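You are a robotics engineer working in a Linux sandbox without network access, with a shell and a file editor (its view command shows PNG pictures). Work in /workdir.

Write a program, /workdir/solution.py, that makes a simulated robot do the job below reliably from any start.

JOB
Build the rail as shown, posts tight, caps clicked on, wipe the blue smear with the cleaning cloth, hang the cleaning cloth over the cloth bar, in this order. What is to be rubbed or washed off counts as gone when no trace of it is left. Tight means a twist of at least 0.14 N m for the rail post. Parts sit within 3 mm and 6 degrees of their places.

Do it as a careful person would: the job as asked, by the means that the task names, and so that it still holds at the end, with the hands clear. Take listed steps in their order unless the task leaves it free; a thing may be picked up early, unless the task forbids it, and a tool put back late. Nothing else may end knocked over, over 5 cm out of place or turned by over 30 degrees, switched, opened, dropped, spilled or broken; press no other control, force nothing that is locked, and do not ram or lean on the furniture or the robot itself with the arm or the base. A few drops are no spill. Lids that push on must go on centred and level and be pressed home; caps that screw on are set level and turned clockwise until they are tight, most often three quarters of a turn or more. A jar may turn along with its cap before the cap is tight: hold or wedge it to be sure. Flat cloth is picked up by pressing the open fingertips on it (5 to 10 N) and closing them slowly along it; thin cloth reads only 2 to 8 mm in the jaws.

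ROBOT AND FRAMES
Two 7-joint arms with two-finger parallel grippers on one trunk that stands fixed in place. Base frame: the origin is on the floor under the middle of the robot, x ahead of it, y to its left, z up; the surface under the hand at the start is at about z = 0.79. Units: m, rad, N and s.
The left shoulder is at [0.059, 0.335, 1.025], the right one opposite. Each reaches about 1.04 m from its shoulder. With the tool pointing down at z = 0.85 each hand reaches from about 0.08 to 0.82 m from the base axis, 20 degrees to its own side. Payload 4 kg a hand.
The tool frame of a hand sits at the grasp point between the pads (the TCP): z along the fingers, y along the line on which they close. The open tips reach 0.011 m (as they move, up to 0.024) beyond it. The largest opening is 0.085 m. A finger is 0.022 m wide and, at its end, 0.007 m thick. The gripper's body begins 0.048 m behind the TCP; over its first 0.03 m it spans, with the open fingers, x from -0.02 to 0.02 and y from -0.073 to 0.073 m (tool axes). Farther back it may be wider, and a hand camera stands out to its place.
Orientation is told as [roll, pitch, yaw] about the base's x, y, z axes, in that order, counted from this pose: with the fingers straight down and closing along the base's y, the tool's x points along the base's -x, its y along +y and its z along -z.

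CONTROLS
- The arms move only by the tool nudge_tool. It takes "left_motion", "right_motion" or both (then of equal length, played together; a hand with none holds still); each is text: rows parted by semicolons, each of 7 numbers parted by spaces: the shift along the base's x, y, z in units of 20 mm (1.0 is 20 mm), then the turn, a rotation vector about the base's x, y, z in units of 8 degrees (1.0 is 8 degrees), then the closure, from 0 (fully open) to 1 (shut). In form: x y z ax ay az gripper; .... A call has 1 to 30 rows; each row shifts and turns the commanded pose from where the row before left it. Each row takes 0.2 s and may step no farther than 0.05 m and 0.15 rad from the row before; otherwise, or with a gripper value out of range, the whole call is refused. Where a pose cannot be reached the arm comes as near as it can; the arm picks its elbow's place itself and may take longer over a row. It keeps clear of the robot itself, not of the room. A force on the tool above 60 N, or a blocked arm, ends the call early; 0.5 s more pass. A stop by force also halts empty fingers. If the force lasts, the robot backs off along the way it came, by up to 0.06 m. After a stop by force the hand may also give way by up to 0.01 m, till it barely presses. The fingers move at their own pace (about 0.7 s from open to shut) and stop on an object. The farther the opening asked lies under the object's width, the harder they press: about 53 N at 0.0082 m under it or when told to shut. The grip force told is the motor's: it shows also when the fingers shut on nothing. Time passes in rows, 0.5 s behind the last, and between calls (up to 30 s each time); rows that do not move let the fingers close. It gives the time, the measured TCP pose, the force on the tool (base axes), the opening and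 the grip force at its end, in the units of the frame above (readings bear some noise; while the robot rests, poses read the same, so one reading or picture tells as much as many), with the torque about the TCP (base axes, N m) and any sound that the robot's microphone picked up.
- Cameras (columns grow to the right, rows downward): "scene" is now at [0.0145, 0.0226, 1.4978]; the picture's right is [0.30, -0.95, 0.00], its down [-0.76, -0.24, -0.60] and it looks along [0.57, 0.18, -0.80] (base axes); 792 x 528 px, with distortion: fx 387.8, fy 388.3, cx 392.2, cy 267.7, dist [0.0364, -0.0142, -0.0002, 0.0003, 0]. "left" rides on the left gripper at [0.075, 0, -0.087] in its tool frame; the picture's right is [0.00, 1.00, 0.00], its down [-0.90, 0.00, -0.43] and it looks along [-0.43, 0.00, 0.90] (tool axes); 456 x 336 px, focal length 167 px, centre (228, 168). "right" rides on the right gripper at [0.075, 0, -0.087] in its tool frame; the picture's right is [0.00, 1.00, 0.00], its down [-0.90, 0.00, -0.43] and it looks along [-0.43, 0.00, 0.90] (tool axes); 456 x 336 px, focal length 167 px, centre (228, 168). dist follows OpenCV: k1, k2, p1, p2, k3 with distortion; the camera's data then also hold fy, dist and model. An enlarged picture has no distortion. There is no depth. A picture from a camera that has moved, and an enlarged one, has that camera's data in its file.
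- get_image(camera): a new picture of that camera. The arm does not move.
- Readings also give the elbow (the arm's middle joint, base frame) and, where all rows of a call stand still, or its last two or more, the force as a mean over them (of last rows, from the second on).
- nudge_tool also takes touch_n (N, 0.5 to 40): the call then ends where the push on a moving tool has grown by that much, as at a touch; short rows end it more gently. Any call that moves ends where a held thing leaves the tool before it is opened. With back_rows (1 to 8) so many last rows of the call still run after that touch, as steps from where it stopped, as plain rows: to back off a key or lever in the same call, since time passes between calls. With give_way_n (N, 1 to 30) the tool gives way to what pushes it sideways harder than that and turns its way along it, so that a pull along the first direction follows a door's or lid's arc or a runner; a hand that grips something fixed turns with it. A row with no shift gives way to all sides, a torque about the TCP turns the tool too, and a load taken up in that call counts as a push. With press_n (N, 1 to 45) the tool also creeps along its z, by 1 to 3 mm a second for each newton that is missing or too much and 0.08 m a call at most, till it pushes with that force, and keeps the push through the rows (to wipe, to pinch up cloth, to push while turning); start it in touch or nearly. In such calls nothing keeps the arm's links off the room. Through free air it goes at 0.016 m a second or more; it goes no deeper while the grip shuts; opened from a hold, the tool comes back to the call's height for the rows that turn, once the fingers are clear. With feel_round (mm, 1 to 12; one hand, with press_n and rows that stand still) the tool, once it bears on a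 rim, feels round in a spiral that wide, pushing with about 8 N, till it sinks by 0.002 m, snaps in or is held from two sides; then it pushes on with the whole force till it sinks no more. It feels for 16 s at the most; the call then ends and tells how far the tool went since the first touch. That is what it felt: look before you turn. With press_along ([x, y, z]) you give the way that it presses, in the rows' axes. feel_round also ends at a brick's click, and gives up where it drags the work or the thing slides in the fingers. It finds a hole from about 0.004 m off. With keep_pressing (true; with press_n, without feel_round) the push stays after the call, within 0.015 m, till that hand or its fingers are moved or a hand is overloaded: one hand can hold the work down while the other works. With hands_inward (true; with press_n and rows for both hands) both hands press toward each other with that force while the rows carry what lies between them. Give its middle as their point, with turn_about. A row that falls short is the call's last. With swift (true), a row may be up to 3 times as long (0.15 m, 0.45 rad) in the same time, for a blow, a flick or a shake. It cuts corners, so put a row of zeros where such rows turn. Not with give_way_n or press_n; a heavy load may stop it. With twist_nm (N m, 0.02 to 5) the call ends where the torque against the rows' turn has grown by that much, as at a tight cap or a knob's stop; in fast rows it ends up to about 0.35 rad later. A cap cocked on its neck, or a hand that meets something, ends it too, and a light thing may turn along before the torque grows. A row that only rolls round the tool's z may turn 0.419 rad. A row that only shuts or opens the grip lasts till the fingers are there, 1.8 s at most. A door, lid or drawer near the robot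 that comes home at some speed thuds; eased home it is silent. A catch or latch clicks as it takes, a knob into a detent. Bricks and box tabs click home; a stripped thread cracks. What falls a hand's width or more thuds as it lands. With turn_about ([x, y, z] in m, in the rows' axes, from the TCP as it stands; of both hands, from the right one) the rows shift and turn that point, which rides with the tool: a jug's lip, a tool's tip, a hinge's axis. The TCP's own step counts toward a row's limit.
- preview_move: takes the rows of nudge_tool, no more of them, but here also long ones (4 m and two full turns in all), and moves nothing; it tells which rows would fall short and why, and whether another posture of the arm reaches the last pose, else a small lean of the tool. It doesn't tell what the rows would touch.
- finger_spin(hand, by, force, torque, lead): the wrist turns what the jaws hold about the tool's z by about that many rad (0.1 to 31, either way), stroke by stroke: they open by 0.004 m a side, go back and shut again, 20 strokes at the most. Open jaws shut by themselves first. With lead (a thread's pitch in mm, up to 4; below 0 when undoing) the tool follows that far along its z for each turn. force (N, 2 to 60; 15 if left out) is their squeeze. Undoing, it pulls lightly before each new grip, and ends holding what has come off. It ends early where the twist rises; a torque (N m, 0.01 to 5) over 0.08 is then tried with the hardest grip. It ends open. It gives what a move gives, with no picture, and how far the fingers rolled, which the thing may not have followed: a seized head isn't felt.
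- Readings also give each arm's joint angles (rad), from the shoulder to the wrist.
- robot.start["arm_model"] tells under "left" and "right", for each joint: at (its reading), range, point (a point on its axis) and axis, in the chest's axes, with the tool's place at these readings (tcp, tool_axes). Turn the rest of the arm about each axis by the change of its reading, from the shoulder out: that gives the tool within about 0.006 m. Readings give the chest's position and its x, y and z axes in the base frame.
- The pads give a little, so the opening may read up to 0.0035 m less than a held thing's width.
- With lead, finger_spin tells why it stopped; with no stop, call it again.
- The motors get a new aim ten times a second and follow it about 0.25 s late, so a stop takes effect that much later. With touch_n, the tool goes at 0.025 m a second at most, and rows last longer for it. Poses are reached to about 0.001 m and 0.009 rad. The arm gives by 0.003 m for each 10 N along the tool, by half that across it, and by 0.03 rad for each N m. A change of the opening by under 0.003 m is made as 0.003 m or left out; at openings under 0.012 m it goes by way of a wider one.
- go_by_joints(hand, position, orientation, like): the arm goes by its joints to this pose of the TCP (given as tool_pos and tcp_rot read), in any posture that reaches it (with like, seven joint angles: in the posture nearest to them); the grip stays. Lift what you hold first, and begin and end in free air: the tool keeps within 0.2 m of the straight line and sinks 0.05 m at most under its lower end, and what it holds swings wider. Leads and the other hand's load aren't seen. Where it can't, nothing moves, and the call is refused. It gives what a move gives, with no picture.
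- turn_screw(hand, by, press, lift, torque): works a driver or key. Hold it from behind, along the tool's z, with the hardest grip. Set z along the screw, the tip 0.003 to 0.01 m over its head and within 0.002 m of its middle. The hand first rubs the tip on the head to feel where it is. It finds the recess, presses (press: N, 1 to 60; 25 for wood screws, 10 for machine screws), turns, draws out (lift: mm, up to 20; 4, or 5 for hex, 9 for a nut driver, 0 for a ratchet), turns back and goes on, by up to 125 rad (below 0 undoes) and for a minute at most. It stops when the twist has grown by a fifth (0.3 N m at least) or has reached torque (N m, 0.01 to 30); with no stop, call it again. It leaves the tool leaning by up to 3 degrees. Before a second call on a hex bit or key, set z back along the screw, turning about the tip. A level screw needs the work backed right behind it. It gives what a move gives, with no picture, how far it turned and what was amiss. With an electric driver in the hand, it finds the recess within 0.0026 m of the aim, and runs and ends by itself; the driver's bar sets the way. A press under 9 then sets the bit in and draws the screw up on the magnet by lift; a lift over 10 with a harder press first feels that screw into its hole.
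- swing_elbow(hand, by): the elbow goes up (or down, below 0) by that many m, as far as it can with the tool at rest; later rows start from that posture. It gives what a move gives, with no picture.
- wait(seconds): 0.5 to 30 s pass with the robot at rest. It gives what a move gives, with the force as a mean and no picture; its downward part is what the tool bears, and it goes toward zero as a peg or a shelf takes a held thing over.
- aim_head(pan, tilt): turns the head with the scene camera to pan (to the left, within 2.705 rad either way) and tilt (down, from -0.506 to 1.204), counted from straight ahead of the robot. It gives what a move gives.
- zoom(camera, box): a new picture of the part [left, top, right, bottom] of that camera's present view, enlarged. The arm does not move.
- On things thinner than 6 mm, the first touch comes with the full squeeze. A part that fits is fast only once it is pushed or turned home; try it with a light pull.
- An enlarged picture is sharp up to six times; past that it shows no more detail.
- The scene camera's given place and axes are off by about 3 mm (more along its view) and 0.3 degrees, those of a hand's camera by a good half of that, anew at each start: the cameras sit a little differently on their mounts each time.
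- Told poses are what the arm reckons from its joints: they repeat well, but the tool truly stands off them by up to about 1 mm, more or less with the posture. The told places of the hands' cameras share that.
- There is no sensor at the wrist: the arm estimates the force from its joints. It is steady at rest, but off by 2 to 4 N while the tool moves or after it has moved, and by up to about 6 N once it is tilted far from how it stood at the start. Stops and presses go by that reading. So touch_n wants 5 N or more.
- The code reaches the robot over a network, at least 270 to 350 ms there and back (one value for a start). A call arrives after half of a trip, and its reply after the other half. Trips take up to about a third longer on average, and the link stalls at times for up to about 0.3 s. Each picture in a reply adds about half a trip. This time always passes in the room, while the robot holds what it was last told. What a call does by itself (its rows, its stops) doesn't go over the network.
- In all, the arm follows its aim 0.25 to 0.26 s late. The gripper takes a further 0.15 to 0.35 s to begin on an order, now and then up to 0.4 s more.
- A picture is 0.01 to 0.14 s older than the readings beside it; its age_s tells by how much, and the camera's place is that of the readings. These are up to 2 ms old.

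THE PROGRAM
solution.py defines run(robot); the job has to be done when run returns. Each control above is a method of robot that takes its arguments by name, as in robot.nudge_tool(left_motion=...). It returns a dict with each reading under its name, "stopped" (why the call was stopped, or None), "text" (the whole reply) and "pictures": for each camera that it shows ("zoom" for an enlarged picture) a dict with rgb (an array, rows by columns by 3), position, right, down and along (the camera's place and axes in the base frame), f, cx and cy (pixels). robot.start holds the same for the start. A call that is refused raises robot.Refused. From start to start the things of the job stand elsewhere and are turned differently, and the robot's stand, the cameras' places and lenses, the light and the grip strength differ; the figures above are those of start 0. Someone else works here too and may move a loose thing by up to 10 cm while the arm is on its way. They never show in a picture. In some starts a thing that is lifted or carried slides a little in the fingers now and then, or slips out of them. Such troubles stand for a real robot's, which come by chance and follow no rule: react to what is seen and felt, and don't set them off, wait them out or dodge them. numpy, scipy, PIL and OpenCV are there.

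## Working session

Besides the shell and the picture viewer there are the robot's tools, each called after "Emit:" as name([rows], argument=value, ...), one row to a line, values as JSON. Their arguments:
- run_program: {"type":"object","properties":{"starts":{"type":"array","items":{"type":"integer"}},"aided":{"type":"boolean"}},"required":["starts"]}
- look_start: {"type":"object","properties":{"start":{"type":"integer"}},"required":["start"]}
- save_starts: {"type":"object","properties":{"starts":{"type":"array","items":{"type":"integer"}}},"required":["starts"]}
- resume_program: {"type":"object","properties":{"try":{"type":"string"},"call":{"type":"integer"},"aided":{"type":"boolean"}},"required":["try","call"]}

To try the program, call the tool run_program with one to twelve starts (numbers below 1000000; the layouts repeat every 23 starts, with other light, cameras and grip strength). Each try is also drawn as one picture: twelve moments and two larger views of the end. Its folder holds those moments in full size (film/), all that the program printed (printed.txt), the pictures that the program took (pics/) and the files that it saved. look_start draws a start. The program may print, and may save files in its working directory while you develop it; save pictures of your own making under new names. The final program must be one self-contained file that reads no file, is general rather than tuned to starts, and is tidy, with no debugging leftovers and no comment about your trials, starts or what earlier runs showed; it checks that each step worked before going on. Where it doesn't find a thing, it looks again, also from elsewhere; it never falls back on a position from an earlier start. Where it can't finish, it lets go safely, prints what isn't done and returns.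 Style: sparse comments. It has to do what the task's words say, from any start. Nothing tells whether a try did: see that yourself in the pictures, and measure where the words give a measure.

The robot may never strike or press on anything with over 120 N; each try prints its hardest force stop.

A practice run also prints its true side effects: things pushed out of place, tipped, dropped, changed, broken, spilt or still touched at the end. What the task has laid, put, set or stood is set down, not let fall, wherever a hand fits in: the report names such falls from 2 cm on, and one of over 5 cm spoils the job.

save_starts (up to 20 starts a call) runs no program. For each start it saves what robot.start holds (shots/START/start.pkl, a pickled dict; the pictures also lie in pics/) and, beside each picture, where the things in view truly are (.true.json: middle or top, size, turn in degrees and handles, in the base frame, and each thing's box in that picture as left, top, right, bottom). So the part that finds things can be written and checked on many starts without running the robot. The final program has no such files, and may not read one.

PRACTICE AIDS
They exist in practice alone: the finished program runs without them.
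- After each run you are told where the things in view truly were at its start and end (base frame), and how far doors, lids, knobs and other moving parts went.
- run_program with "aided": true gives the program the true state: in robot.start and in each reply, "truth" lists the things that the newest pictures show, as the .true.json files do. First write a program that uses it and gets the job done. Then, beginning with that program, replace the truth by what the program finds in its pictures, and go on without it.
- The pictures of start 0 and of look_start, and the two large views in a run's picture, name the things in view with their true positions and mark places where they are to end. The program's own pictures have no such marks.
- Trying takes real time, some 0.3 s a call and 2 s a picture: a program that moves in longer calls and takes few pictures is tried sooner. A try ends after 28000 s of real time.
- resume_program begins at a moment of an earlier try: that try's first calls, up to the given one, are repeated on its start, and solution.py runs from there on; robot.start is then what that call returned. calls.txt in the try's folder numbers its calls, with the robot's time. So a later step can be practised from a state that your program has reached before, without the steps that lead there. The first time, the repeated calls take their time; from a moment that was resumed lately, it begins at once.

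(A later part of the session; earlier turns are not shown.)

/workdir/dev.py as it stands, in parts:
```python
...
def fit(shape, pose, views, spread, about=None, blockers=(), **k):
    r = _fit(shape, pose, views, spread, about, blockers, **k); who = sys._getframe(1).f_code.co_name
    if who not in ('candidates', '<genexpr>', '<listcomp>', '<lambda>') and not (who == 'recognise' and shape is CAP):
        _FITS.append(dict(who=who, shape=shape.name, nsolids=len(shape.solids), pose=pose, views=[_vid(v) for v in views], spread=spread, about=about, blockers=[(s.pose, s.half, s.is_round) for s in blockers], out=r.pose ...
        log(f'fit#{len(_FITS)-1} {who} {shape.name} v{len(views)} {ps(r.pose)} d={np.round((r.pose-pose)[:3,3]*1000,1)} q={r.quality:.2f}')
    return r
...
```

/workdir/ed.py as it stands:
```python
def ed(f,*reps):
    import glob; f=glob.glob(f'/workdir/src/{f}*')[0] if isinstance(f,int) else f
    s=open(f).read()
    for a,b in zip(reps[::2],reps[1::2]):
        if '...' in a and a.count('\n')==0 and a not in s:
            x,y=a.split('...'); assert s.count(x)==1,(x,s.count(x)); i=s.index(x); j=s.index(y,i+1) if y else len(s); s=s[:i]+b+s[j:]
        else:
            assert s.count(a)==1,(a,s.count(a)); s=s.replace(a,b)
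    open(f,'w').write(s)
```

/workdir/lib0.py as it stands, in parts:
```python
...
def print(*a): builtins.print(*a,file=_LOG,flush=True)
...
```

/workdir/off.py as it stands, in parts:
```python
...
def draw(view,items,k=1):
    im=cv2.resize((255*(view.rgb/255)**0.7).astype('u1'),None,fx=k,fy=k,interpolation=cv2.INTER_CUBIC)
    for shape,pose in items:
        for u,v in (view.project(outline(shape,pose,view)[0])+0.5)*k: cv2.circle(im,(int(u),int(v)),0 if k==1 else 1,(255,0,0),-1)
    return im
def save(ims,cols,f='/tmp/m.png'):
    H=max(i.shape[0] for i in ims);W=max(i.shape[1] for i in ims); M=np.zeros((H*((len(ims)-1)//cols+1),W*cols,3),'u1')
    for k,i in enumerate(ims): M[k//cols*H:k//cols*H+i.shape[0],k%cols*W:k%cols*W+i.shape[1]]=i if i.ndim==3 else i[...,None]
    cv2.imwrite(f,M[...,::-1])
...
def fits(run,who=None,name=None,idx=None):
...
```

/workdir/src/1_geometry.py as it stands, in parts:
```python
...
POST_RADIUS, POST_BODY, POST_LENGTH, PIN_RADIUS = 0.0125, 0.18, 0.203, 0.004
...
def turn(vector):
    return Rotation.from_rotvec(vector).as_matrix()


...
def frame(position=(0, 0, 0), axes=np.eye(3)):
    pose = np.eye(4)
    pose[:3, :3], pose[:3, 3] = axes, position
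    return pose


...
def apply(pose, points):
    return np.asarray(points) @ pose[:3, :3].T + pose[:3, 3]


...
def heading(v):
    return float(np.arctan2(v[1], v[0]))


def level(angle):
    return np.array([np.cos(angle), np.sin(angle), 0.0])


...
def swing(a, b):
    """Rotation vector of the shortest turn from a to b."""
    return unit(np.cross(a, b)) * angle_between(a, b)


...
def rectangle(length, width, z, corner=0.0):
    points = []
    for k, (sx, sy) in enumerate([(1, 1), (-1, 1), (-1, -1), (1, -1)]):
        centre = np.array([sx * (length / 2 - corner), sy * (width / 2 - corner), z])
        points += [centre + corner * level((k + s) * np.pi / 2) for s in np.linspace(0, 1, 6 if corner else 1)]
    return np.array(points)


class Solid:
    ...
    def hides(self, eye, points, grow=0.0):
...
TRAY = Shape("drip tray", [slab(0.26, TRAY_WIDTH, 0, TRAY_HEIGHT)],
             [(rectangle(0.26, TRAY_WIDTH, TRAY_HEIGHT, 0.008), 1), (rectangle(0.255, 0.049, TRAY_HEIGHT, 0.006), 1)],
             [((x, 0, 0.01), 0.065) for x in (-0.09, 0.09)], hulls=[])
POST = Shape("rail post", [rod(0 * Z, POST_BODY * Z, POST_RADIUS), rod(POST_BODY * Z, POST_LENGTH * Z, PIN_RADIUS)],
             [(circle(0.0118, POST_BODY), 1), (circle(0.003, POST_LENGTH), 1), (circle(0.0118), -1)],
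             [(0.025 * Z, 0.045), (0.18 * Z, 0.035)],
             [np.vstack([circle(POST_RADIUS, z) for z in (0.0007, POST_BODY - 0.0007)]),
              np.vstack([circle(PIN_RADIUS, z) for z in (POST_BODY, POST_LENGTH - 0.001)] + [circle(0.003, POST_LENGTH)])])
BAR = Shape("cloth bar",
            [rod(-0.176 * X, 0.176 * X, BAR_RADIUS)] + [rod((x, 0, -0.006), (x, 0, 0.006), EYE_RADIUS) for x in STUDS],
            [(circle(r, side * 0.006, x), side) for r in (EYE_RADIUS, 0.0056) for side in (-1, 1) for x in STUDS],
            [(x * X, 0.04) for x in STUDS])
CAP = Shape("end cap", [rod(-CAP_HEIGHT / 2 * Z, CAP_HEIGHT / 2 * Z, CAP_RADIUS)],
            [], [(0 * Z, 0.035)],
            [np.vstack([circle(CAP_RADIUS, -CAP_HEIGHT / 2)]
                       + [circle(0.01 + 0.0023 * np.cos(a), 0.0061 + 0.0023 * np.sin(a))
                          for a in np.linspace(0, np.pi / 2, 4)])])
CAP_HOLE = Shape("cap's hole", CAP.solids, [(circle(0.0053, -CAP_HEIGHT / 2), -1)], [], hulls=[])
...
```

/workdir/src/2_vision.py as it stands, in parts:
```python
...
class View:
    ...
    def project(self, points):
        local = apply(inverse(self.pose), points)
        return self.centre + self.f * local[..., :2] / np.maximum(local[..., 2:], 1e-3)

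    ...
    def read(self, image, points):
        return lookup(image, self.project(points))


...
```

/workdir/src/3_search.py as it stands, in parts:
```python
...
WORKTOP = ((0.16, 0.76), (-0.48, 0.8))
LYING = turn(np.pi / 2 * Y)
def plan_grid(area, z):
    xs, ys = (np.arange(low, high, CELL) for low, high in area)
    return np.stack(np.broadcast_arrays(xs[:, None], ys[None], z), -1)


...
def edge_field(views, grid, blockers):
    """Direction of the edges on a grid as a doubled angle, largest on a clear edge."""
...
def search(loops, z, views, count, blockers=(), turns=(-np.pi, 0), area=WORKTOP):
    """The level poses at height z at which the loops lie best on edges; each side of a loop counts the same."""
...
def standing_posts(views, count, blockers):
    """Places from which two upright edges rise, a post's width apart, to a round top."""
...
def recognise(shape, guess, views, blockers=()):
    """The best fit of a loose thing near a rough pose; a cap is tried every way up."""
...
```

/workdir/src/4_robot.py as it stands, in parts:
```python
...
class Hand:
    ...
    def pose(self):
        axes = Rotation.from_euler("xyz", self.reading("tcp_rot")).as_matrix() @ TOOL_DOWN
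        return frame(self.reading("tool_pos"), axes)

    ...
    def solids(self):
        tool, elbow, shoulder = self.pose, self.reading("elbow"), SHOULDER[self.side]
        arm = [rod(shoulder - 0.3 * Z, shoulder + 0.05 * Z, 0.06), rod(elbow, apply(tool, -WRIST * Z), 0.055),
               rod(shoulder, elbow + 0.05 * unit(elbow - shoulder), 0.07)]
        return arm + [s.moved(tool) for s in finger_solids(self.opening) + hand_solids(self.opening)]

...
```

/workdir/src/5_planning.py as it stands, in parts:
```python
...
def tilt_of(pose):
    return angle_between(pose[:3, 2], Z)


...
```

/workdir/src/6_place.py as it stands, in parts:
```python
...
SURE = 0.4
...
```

View /tmp/m.png

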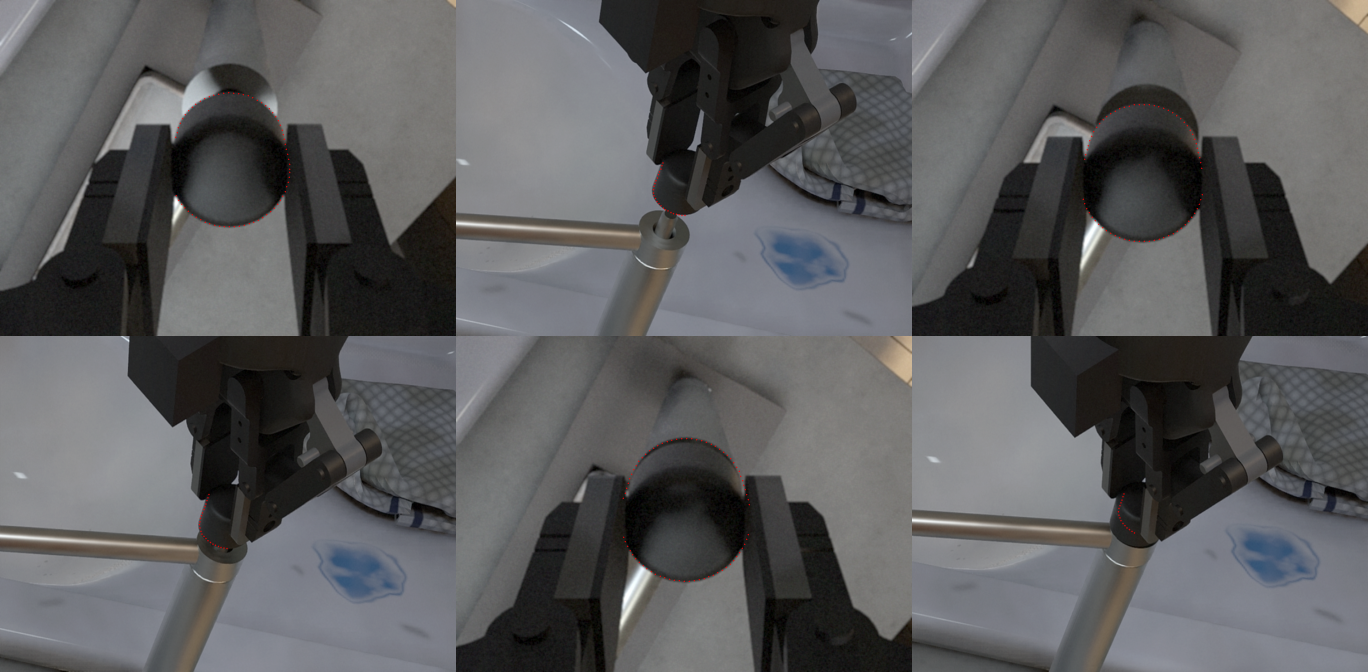

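```bash
cd /workdir && python3 - <<'EOF'
from ed import ed
ed(2,"        for solids, doubt in ((self.blockers, 0.008), (blockers, 0.0)):...        return seen",'''        for solid in self.blockers:
            doubt = min(0.008, 0.12 * solid.half.max()) * np.linalg.norm(solid.pose[:3, 3] - eye)
            seen[seen] = ~solid.hides(eye, points[seen], doubt)
        for solid in blockers:
            seen[seen] = ~solid.hides(eye, points[seen])
''')
EOF
cat > /tmp/d.py <<'EOF'
exec(open('/workdir/off.py').read())
import itertools
F=list(itertools.islice(fits('022_start19',who=['candidates'],name=['rail post']),4))
pickle.dump([(f['i']) for f in F],open('/tmp/F.pkl','wb'))
ims=[]
for f in F[:3]:
    body, pin = rectangle(POST_BODY, 2 * POST_RADIUS, 0), rectangle(POST_LENGTH - POST_BODY, 2 * PIN_RADIUS, 0)
    loops = [body + POST_BODY / 2 * X] * 3 + [pin + (POST_BODY + POST_LENGTH) / 2 * X]
    for z in (0.806,0.814,0.822):
        t=time.time(); L=[p@frame(axes=LYING) for p in search(loops,z,f['views'],8,f['blockers'],(-np.pi,np.pi))]
        print(f['i'],z,' '.join(f"({apply(p,0.1*Z)[0]*1000:.0f},{apply(p,0.1*Z)[1]*1000:.0f},{np.degrees(heading(p[:3,2])):.0f})" for p in L),round(time.time()-t,1))
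    ims+=[cv2.resize(draw(v,[]),(380,270)) for v in f['views']]
save(ims,4)
EOF
python3 /tmp/d.py
```

```text
36 0.806 (169,687,-180) (203,725,179) (450,-146,-7) (449,-160,-2) (430,-143,172) (450,-218,-8) (427,-173,176) (583,613,80) 2.3
36 0.814 (177,683,-180) (443,-172,-1) (423,-171,176) (445,-216,-11) (209,719,-180) (169,591,88) (445,-148,-11) (578,616,97) 2.5
36 0.822 (217,715,179) (181,677,-180) (217,749,178) (217,777,-178) (182,691,-173) (217,805,178) (437,-196,-2) (265,587,91) 2.4
40 0.806 (450,-204,-6) (449,-168,-3) (427,-173,174) (565,239,90) (607,269,-179) (430,-213,172) (448,198,-7) (602,177,-129) 2.5
40 0.814 (443,-174,-2) (423,-171,176) (445,-216,-11) (559,235,90) (425,-214,170) (651,239,177) (231,-143,-90) (520,11,71) 2.4
40 0.822 (437,-196,-2) (417,-195,-180) (439,-172,-1) (630,654,-32) (307,509,85) (568,815,137) (614,667,148) (581,175,74) 2.6
44 0.806 (657,269,-180) (447,-184,-2) (427,-181,178) (448,198,-6) (583,613,80) (585,602,-82) (559,331,-180) (578,594,-99) 2.5
44 0.814 (651,265,-180) (446,-208,-7) (233,-143,-90) (579,596,-82) (571,608,83) (553,327,-180) (426,-207,173) (443,196,-5) 2.4
44 0.822 (645,263,-180) (437,194,-5) (307,509,85) (573,590,-83) (435,499,86) (405,568,-4) (568,815,137) (614,667,148) 2.5
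```

View /tmp/m.png

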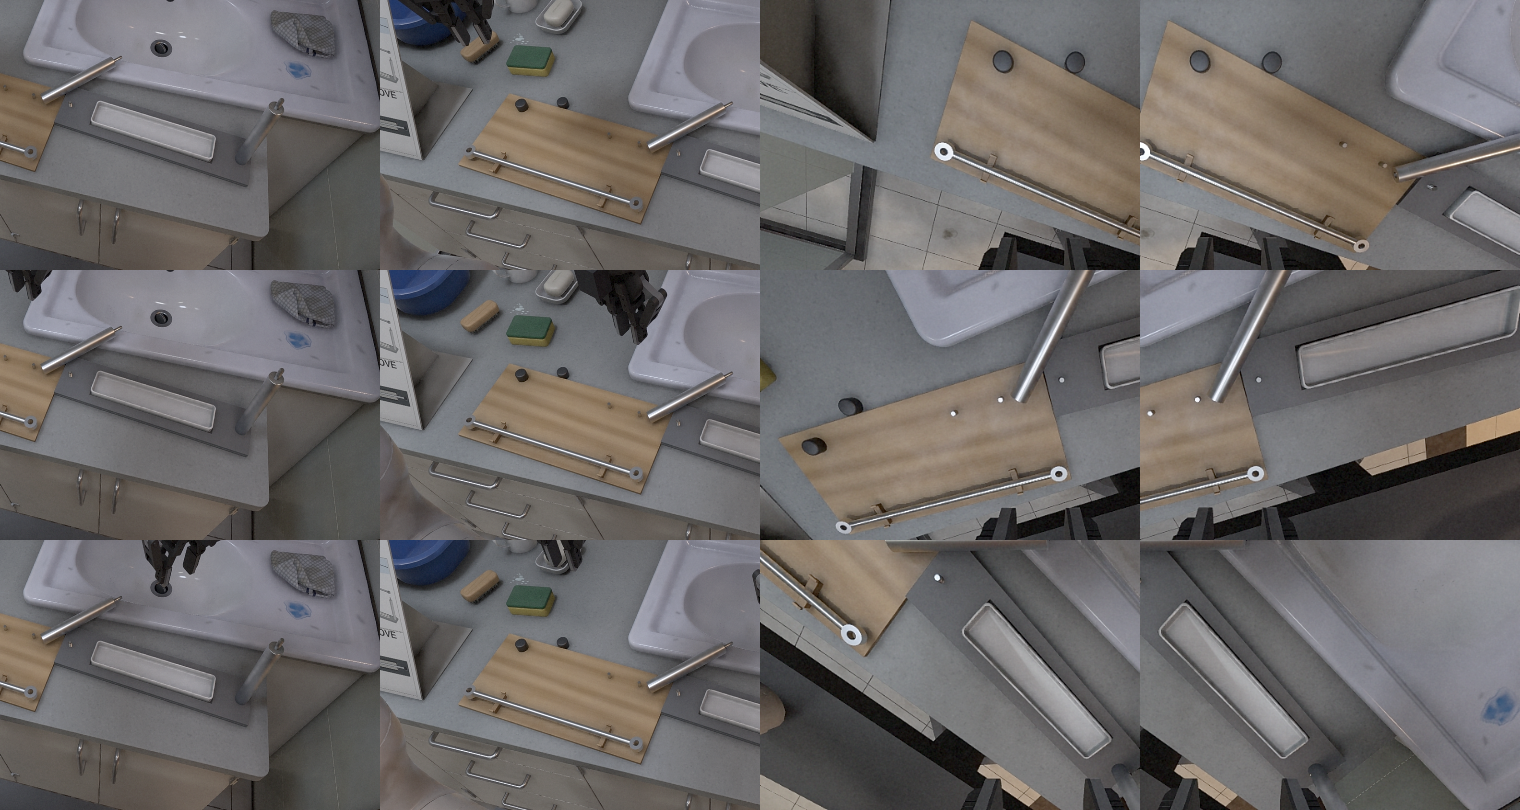

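```bash
cd /workdir && cat > /tmp/d.py <<'EOF'
exec(open('/workdir/off.py').read())
import itertools
F=list(itertools.islice(fits('022_start19',who=['candidates'],name=['rail post']),4))
ims=[]
for f in F[:3]:
    body, pin = rectangle(POST_BODY, 2 * POST_RADIUS, 0), rectangle(POST_LENGTH - POST_BODY, 2 * PIN_RADIUS, 0)
    loops = [body + POST_BODY / 2 * X] * 3 + [pin + (POST_BODY + POST_LENGTH) / 2 * X]
    for vs in (f['views'][:2],f['views'][2:]):
        t=time.time(); L=[p@frame(axes=LYING) for p in search(loops,0.815,vs,12,f['blockers'],(-np.pi,np.pi))]
        print(f['i'],' '.join(f"({apply(p,0.1*Z)[0]*1000:.0f},{apply(p,0.1*Z)[1]*1000:.0f},{np.degrees(heading(p[:3,2])):.0f})" for p in L),round(time.time()-t,1))
f=F[1]
for vs in (f['views'][:2],f['views'][2:]):
    e=edge_field(vs,plan_grid(WORKTOP,0.815),f['blockers']); ims.append(cv2.resize(cv2.cvtColor(np.dstack([(np.angle(e)%(2*np.pi))*90/np.pi,np.full(e.shape,255),np.abs(e)*300]).clip(0,255).astype('u1'),cv2.COLOR_HSV2RGB)[::-1,::-1],None,fx=1.7,fy=1.7))
save(ims,1)
EOF
python3 /tmp/d.py
```

```text
36 (443,-172,-1) (423,-169,176) (293,293,86) (441,-196,-2) (444,196,-6) (294,273,-93) (421,-195,178) (557,235,89) (425,-214,170) (365,110,84) (390,269,-95) (335,179,177) 2.3
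36 (177,683,-180) (265,583,90) (211,719,179) (379,307,176) (235,563,-90) (583,239,90) (559,239,90) (235,565,-180) (487,180,128) (265,501,90) (496,168,-52) (239,591,88) 2.2
40 (443,-172,-3) (423,-169,176) (444,196,-6) (441,-196,-2) (293,293,86) (557,235,89) (292,273,-93) (424,197,171) (424,-213,171) (365,110,84) (316,271,-94) (403,201,174) 2.3
40 (265,-7,-90) (265,49,-90) (291,155,-175) (265,13,91) (311,156,2) (265,73,-90) (357,179,-179) (265,-111,91) (265,69,91) (357,187,-170) (291,293,-177) (359,-71,177) 2.2
44 (443,-174,-2) (293,293,86) (292,273,-93) (441,-198,-3) (421,-181,-180) (365,110,84) (651,265,-180) (316,271,-94) (442,196,-6) (404,268,-99) (439,505,86) (553,327,-180) 2.3
44 (265,-55,-90) (359,-153,-179) (313,176,-5) (379,-154,1) (293,177,177) (253,-57,-84) (265,-215,90) (359,-83,178) (359,25,-180) (325,179,176) (379,-84,-4) (379,74,3) 2.2
```

View /tmp/m.png

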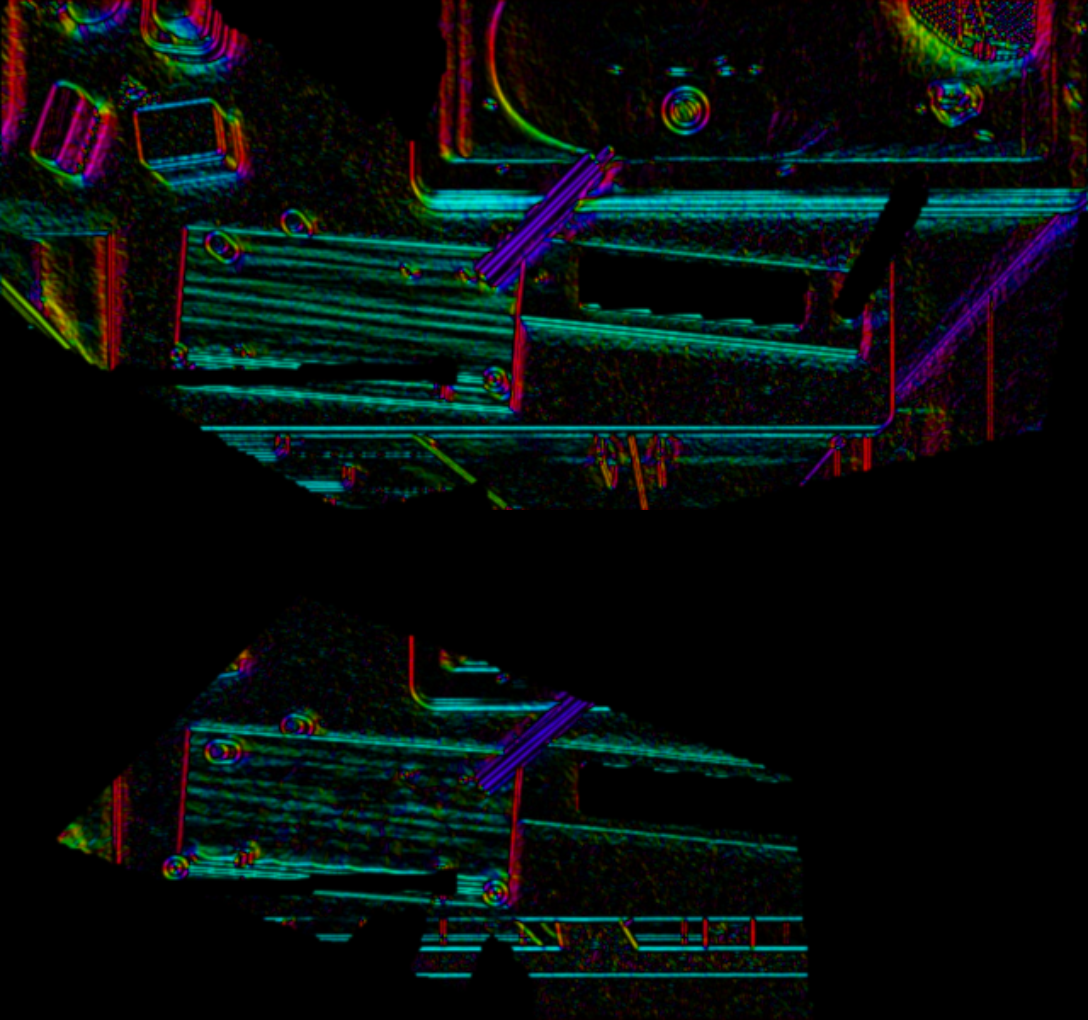

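```bash
cd /workdir && python3 - <<'EOF'
from ed import ed
ed(3,"turns=(-np.pi, 0), area=WORKTOP):","turns=(-np.pi, 0), area=WORKTOP, before=()):",
'''"""The level poses at height z at which the loops lie best on edges; each side of a loop counts the same."""''',
'''"""The level poses at height z at which the loops lie best on edges, leaving out the edges seen before."""''',
"    field = edge_field(views, grid, blockers)\n    padded","    field = edge_field(views, grid, blockers) - edge_field(before, grid, blockers)\n    padded",
"def guesses(shape, views, blockers):","def guesses(shape, views, blockers, before):",
"        body, pin = rectangle(POST_BODY...    if shape is BAR:",'''        streaks = [np.array([(0, y, 0), (POST_BODY, y, 0)]) for y in np.linspace(-POST_RADIUS, POST_RADIUS, 7)]
        fallen = search(streaks, rest + 0.016, views, 3, blockers, before=before)
        ends = (frame(axes=LYING), frame(POST_BODY * X, LYING.T))
        return standing_posts(views, 5, blockers) + [pose @ end for pose in fallen for end in ends]
''',
'''        tilt = {BAR: (0.2, 0.02, 0.02)...    tilts = [0 * X]''','''        tilt = {BAR: (0.2, 0.02, 0.02), TRAY: (0.05, 0.02, 0.02), POST: (0.03, 0.03, 0)}[shape]
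        spreads = [(0.003,) * 3 + tilt, (0.005,) * 3 + tilt, (0.009,) * 3 + tilt, (0.009,) * 3 + (tilt[0], 0.1, tilt[2])]
        return max((fit(shape, guess, views, spread, about, blockers) for spread in spreads), key=lambda found: found.quality)
''')
ed(6,"        self.clutter = []\n","        self.clutter, self.first_views = [], []\n",
"guesses(shape, views, known) if self","guesses(shape, views, known, self.first_views)\n                 if self",
"        spread = (0.004, 0.004, 0.004) + ((0.3...    def locate",'''        if shape is POST:
            fits = [recognise(shape, pose, views, known) for pose in poses]
        else:
            fits = [fit(shape, pose, views, (0.004, 0.004, 0.004, 0.3, 0.3, 0), blockers=known) for pose in poses]
        return [found.pose for found in sorted(fits, key=lambda found: -found.quality) if found.quality > 0.6 * SURE]

''',"        behind = apply(self.board","        self.first_views = views[:2]\n        behind = apply(self.board")
EOF
cat > /tmp/d.py <<'EOF'
exec(open('/workdir/off.py').read())
import itertools
F=list(itertools.islice(fits('022_start19',who=['candidates'],name=['rail post']),4))
B=next(fits('022_start19',who=['candidates']))['views'][:2]
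for f in F:
    t=time.time(); G=guesses(POST,f['views'],f['blockers'],B); print(f['i'])
    for g in G[3:]:
        r=recognise(POST,g,f['views'],f['blockers'])
        print('  ',np.round(apply(g,0.1015*Z)*1000),round(np.degrees(heading(g[:3,2]))),'->',np.round(apply(r.pose,0.1015*Z)*1000),round(np.degrees(heading(r.pose[:3,2]))),round(np.degrees(tilt_of(r.pose))),'q%.2f s%.2f'%(r.quality,r.support))
    print(time.time()-t)
EOF
python3 /tmp/d.py
```

```text
36
   [466. 428. 896.] 0 -> [469. 428. 897.] -107 1 q0.18 s0.22
   [160.  30. 896.] 0 -> [164.  30. 896.] 174 1 q0.32 s0.43
   [510. 152. 814.] -42 -> [505. 156. 816.] -44 90 q0.23 s0.43
   [492. 167. 814.] 138 -> [489. 173. 814.] 135 90 q0.20 s0.42
   [172. 680. 814.] -180 -> [178. 681. 809.] 180 91 q0.46 s0.57
   [195. 680. 814.] 0 -> [200. 681. 809.] -1 89 q0.41 s0.53
   [458. 314. 814.] -89 -> [471. 316. 795.] -93 92 q0.18 s0.31
   [458. 337. 814.] 91 -> [471. 330. 796.] 87 88 q0.21 s0.31
4.094500303268433
40
   [486. 244. 896.] 0 -> [488. 247. 896.] -159 2 q0.19 s0.27
   [474. 388. 896.] 0 -> [475. 398. 884.] -166 1 q0.24 s0.32
   [508. 154. 814.] -42 -> [505. 161. 810.] -44 91 q0.35 s0.37
   [490. 169. 814.] 138 -> [486. 172. 819.] 132 95 q0.44 s0.50
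   [458. 314. 814.] -89 -> [468. 317. 799.] -91 95 q0.21 s0.27
   [458. 337. 814.] 91 -> [470. 330. 797.] 87 89 q0.21 s0.33
   [461. 258. 814.] -85 -> [466. 265. 798.] -86 100 q0.24 s0.24
   [459. 281. 814.] 95 -> [464. 287. 803.] 94 80 q0.20 s0.24
4.438365697860718
44
   [456. -62. 896.] 0 -> [453. -63. 894.] -101 0 q0.21 s0.28
   [452. -84. 896.] 0 -> [448. -84. 900.] -46 1 q0.20 s0.31
   [508. 154. 814.] -42 -> [507. 163. 807.] -43 91 q0.31 s0.37
   [490. 169. 814.] 138 -> [490. 179. 808.] 137 88 q0.30 s0.40
   [461. 318. 814.] -95 -> [459. 313. 811.] -95 89 q0.22 s0.31
   [463. 341. 814.] 85 -> [461. 337. 811.] 86 90 q0.19 s0.32
   [458. 260. 814.] -91 -> [458. 264. 808.] -91 94 q0.27 s0.29
   [458. 283. 814.] 89 -> [459. 286. 809.] 89 86 q0.22 s0.28
4.1312549114227295
48
   [414. 626. 896.] 0 -> [408. 625. 886.] -4 5 q0.21 s0.24
   [414. 552. 896.] 0 -> [414. 557. 908.] -15 2 q0.16 s0.25
   [510. 152. 814.] -42 -> [505. 155. 817.] -44 91 q0.24 s0.44
   [492. 167. 814.] 138 -> [490. 170. 817.] 136 89 q0.19 s0.43
   [170. 774. 814.] -180 -> [173. 782. 819.] -180 90 q0.40 s0.51
   [193. 774. 814.] 0 -> [198. 783. 820.] 1 91 q0.35 s0.50
   [458. 314. 814.] -89 -> [467. 313. 801.] -91 92 q0.21 s0.24
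   [458. 337. 814.] 91 -> [468. 328. 799.] 88 88 q0.18 s0.25
4.0063862800598145
```

```bash
cd /workdir && python3 - <<'EOF'
from ed import ed
ed(3,"        ends = (frame(axes=LYING)...    if shape is BAR:",'''        return standing_posts(views, 5, blockers) + [pose @ frame(axes=turn(np.pi / 2 * Y)) for pose in fallen]
''',"LYING = turn(np.pi / 2 * Y)\n","",
"def recognise(...",'''def slants(shape, pose, eye):
    """Poses of a long lying thing that look alike from one eye, with either end higher or lower."""
    half = shape.solids[0].half.max() * (Z if shape is POST else X)
    ends = apply(pose, [shape.middle - half, shape.middle + half])
    for rises in itertools.product((-0.009, 0, 0.009, 0.018), repeat=2):
        a, b = ends + (eye - ends) * (rises / (eye - ends)[:, 2])[:, None]
        for way in (b - a, a - b) if shape is POST else (b - a,):
            axes = turn(swing(Z, way)) if shape is POST else turn(swing(ends[1] - ends[0], way)) @ pose[:3, :3]
            yield frame((a + b) / 2 - axes @ shape.middle, axes)


def recognise_cap(guess, views, blockers):
    tilts = [0 * X] + [tilt * level(k * np.pi / 3) for tilt in (0.6, 1.4) for k in range(6)]
    starts = [frame(guess[:3, 3], turn(tilt)) for tilt in tilts]
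    rough = max((fit(CAP, pose, views, (0.004, 0.004, 0.004, 0.25, 0.25, 0), pose, blockers) for pose in starts),
                key=lambda found: found.evidence).pose
    ends = [fit(CAP, pose, views, (0.001, 0.001, 0.001, 0.08, 0.08, 0), pose, blockers)
            for pose in (rough, rough @ frame(axes=turn(np.pi * X)))]
    return max(ends, key=lambda end: fit(CAP_HOLE, end.pose, views, (0.0005,) * 3 + (0,) * 3, None, blockers).evidence)


def recognise(shape, guess, views, blockers=()):
    """The best fit of a loose thing near a rough pose; a cap is tried every way up, a long thing at several slants."""
    if shape is CAP:
        return recognise_cap(guess, views, blockers)
    tilt = {BAR: (0.2, 0.02, 0.02), TRAY: (0.05, 0.02, 0.02), POST: (0.03, 0.03, 0)}[shape]

    def fitted(pose, doubt):
        return fit(shape, pose, views, (doubt,) * 3 + tilt, frame(apply(pose, shape.middle), pose[:3, :3]), blockers)

    fits = [fitted(guess, doubt) for doubt in (0.003, 0.005, 0.009)]
    if views and (guess[2, 2] < 0.5 if shape is POST else max(found.quality for found in fits) < 0.5):
        fits += [fitted(pose, 0.005) for pose in slants(shape, guess, views[0].eye)]
        fits.append(fitted(max(fits, key=lambda found: found.support).pose, 0.007))
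    return max(fits, key=lambda found: found.quality + found.support)
''')
ed(6,"        if shape is POST:\n            fits = [recognise(shape, pose, views, known) for pose in poses]\n        else:\n            fits = [fit(shape, pose, views, (0.004, 0.004, 0.004, 0.3, 0.3, 0), blockers=known) for pose in poses]\n",
"        fits = [recognise(shape, pose, views, known) if shape is POST else\n                fit(shape, pose, views, (0.004, 0.004, 0.004, 0.3, 0.3, 0), blockers=known) for pose in poses]\n")
EOF
sed -i 's/G\[3:\]/G[5:]/' /tmp/d.py; python3 /tmp/d.py
```

```text
36
   [510. 152. 814.] -42 -> [504. 155. 818.] -49 83 q0.41 s0.53
   [172. 680. 814.] -180 -> [174. 680. 811.] 176 97 q0.51 s0.55
   [458. 314. 814.] -89 -> [469. 315. 798.] -94 89 q0.21 s0.32
8.280547380447388
40
   [508. 154. 814.] -42 -> [486. 172. 819.] 131 97 q0.52 s0.54
   [458. 314. 814.] -89 -> [470. 316. 795.] -94 89 q0.18 s0.35
   [461. 258. 814.] -85 -> [466. 264. 803.] -95 82 q0.15 s0.26
9.860608577728271
44
   [508. 154. 814.] -42 -> [501. 154. 822.] -48 85 q0.37 s0.44
   [461. 318. 814.] -95 -> [457. 314. 815.] -89 99 q0.25 s0.31
   [458. 260. 814.] -91 -> [459. 263. 807.] -91 94 q0.26 s0.27
8.737963438034058
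48
   [510. 152. 814.] -42 -> [502. 155. 820.] -49 83 q0.42 s0.52
   [170. 774. 814.] -180 -> [172. 774. 807.] -178 87 q0.49 s0.53
   [458. 314. 814.] -89 -> [451. 308. 824.] -96 87 q0.20 s0.28
8.207393407821655
```

```bash
cd /workdir && cat > /tmp/e.py <<'EOF'
exec(open('/workdir/off.py').read())
f=next(fits('022_start19',idx=[40]))
R=turn(np.radians(-49)*Z)@turn(np.radians(83)*Y); g=frame(np.array((.501,.155,.822))-R@(0,0,.1015),R)
r=fit(POST,g,f['views'],(0.002,)*3+(0.02,0.02,0),frame(apply(g,POST.middle),R),f['blockers']); print(apply(r.pose,.1015*Z),r[1:])
r2=recognise(POST,frame((0.433,0.222,0.814),turn(np.radians(-42)*Z)@turn(np.pi/2*Y)),f['views'],f['blockers']); print(apply(r2.pose,.1015*Z),r2[1:])
ims=[]
for p in (r.pose,r2.pose):
  for v in f['views'][:3:2]:
    im=draw(v,[(POST,p)],3); u=(v.project(apply(p,.09*Z))*3).astype(int); ims.append(np.pad(im,((400,400),(400,400),(0,0)))[u[1]+200:u[1]+660,u[0]+50:u[0]+750])
save(ims,2)
EOF
python3 /tmp/e.py
```

```text
[0.5006 0.1551 0.8217] (0.5341217774210165, 0.5389882922172546, 75.99826049804688)
[0.4856 0.1723 0.8189] (0.5139338930058059, 0.5405371189117432, 82.02316284179688)
```

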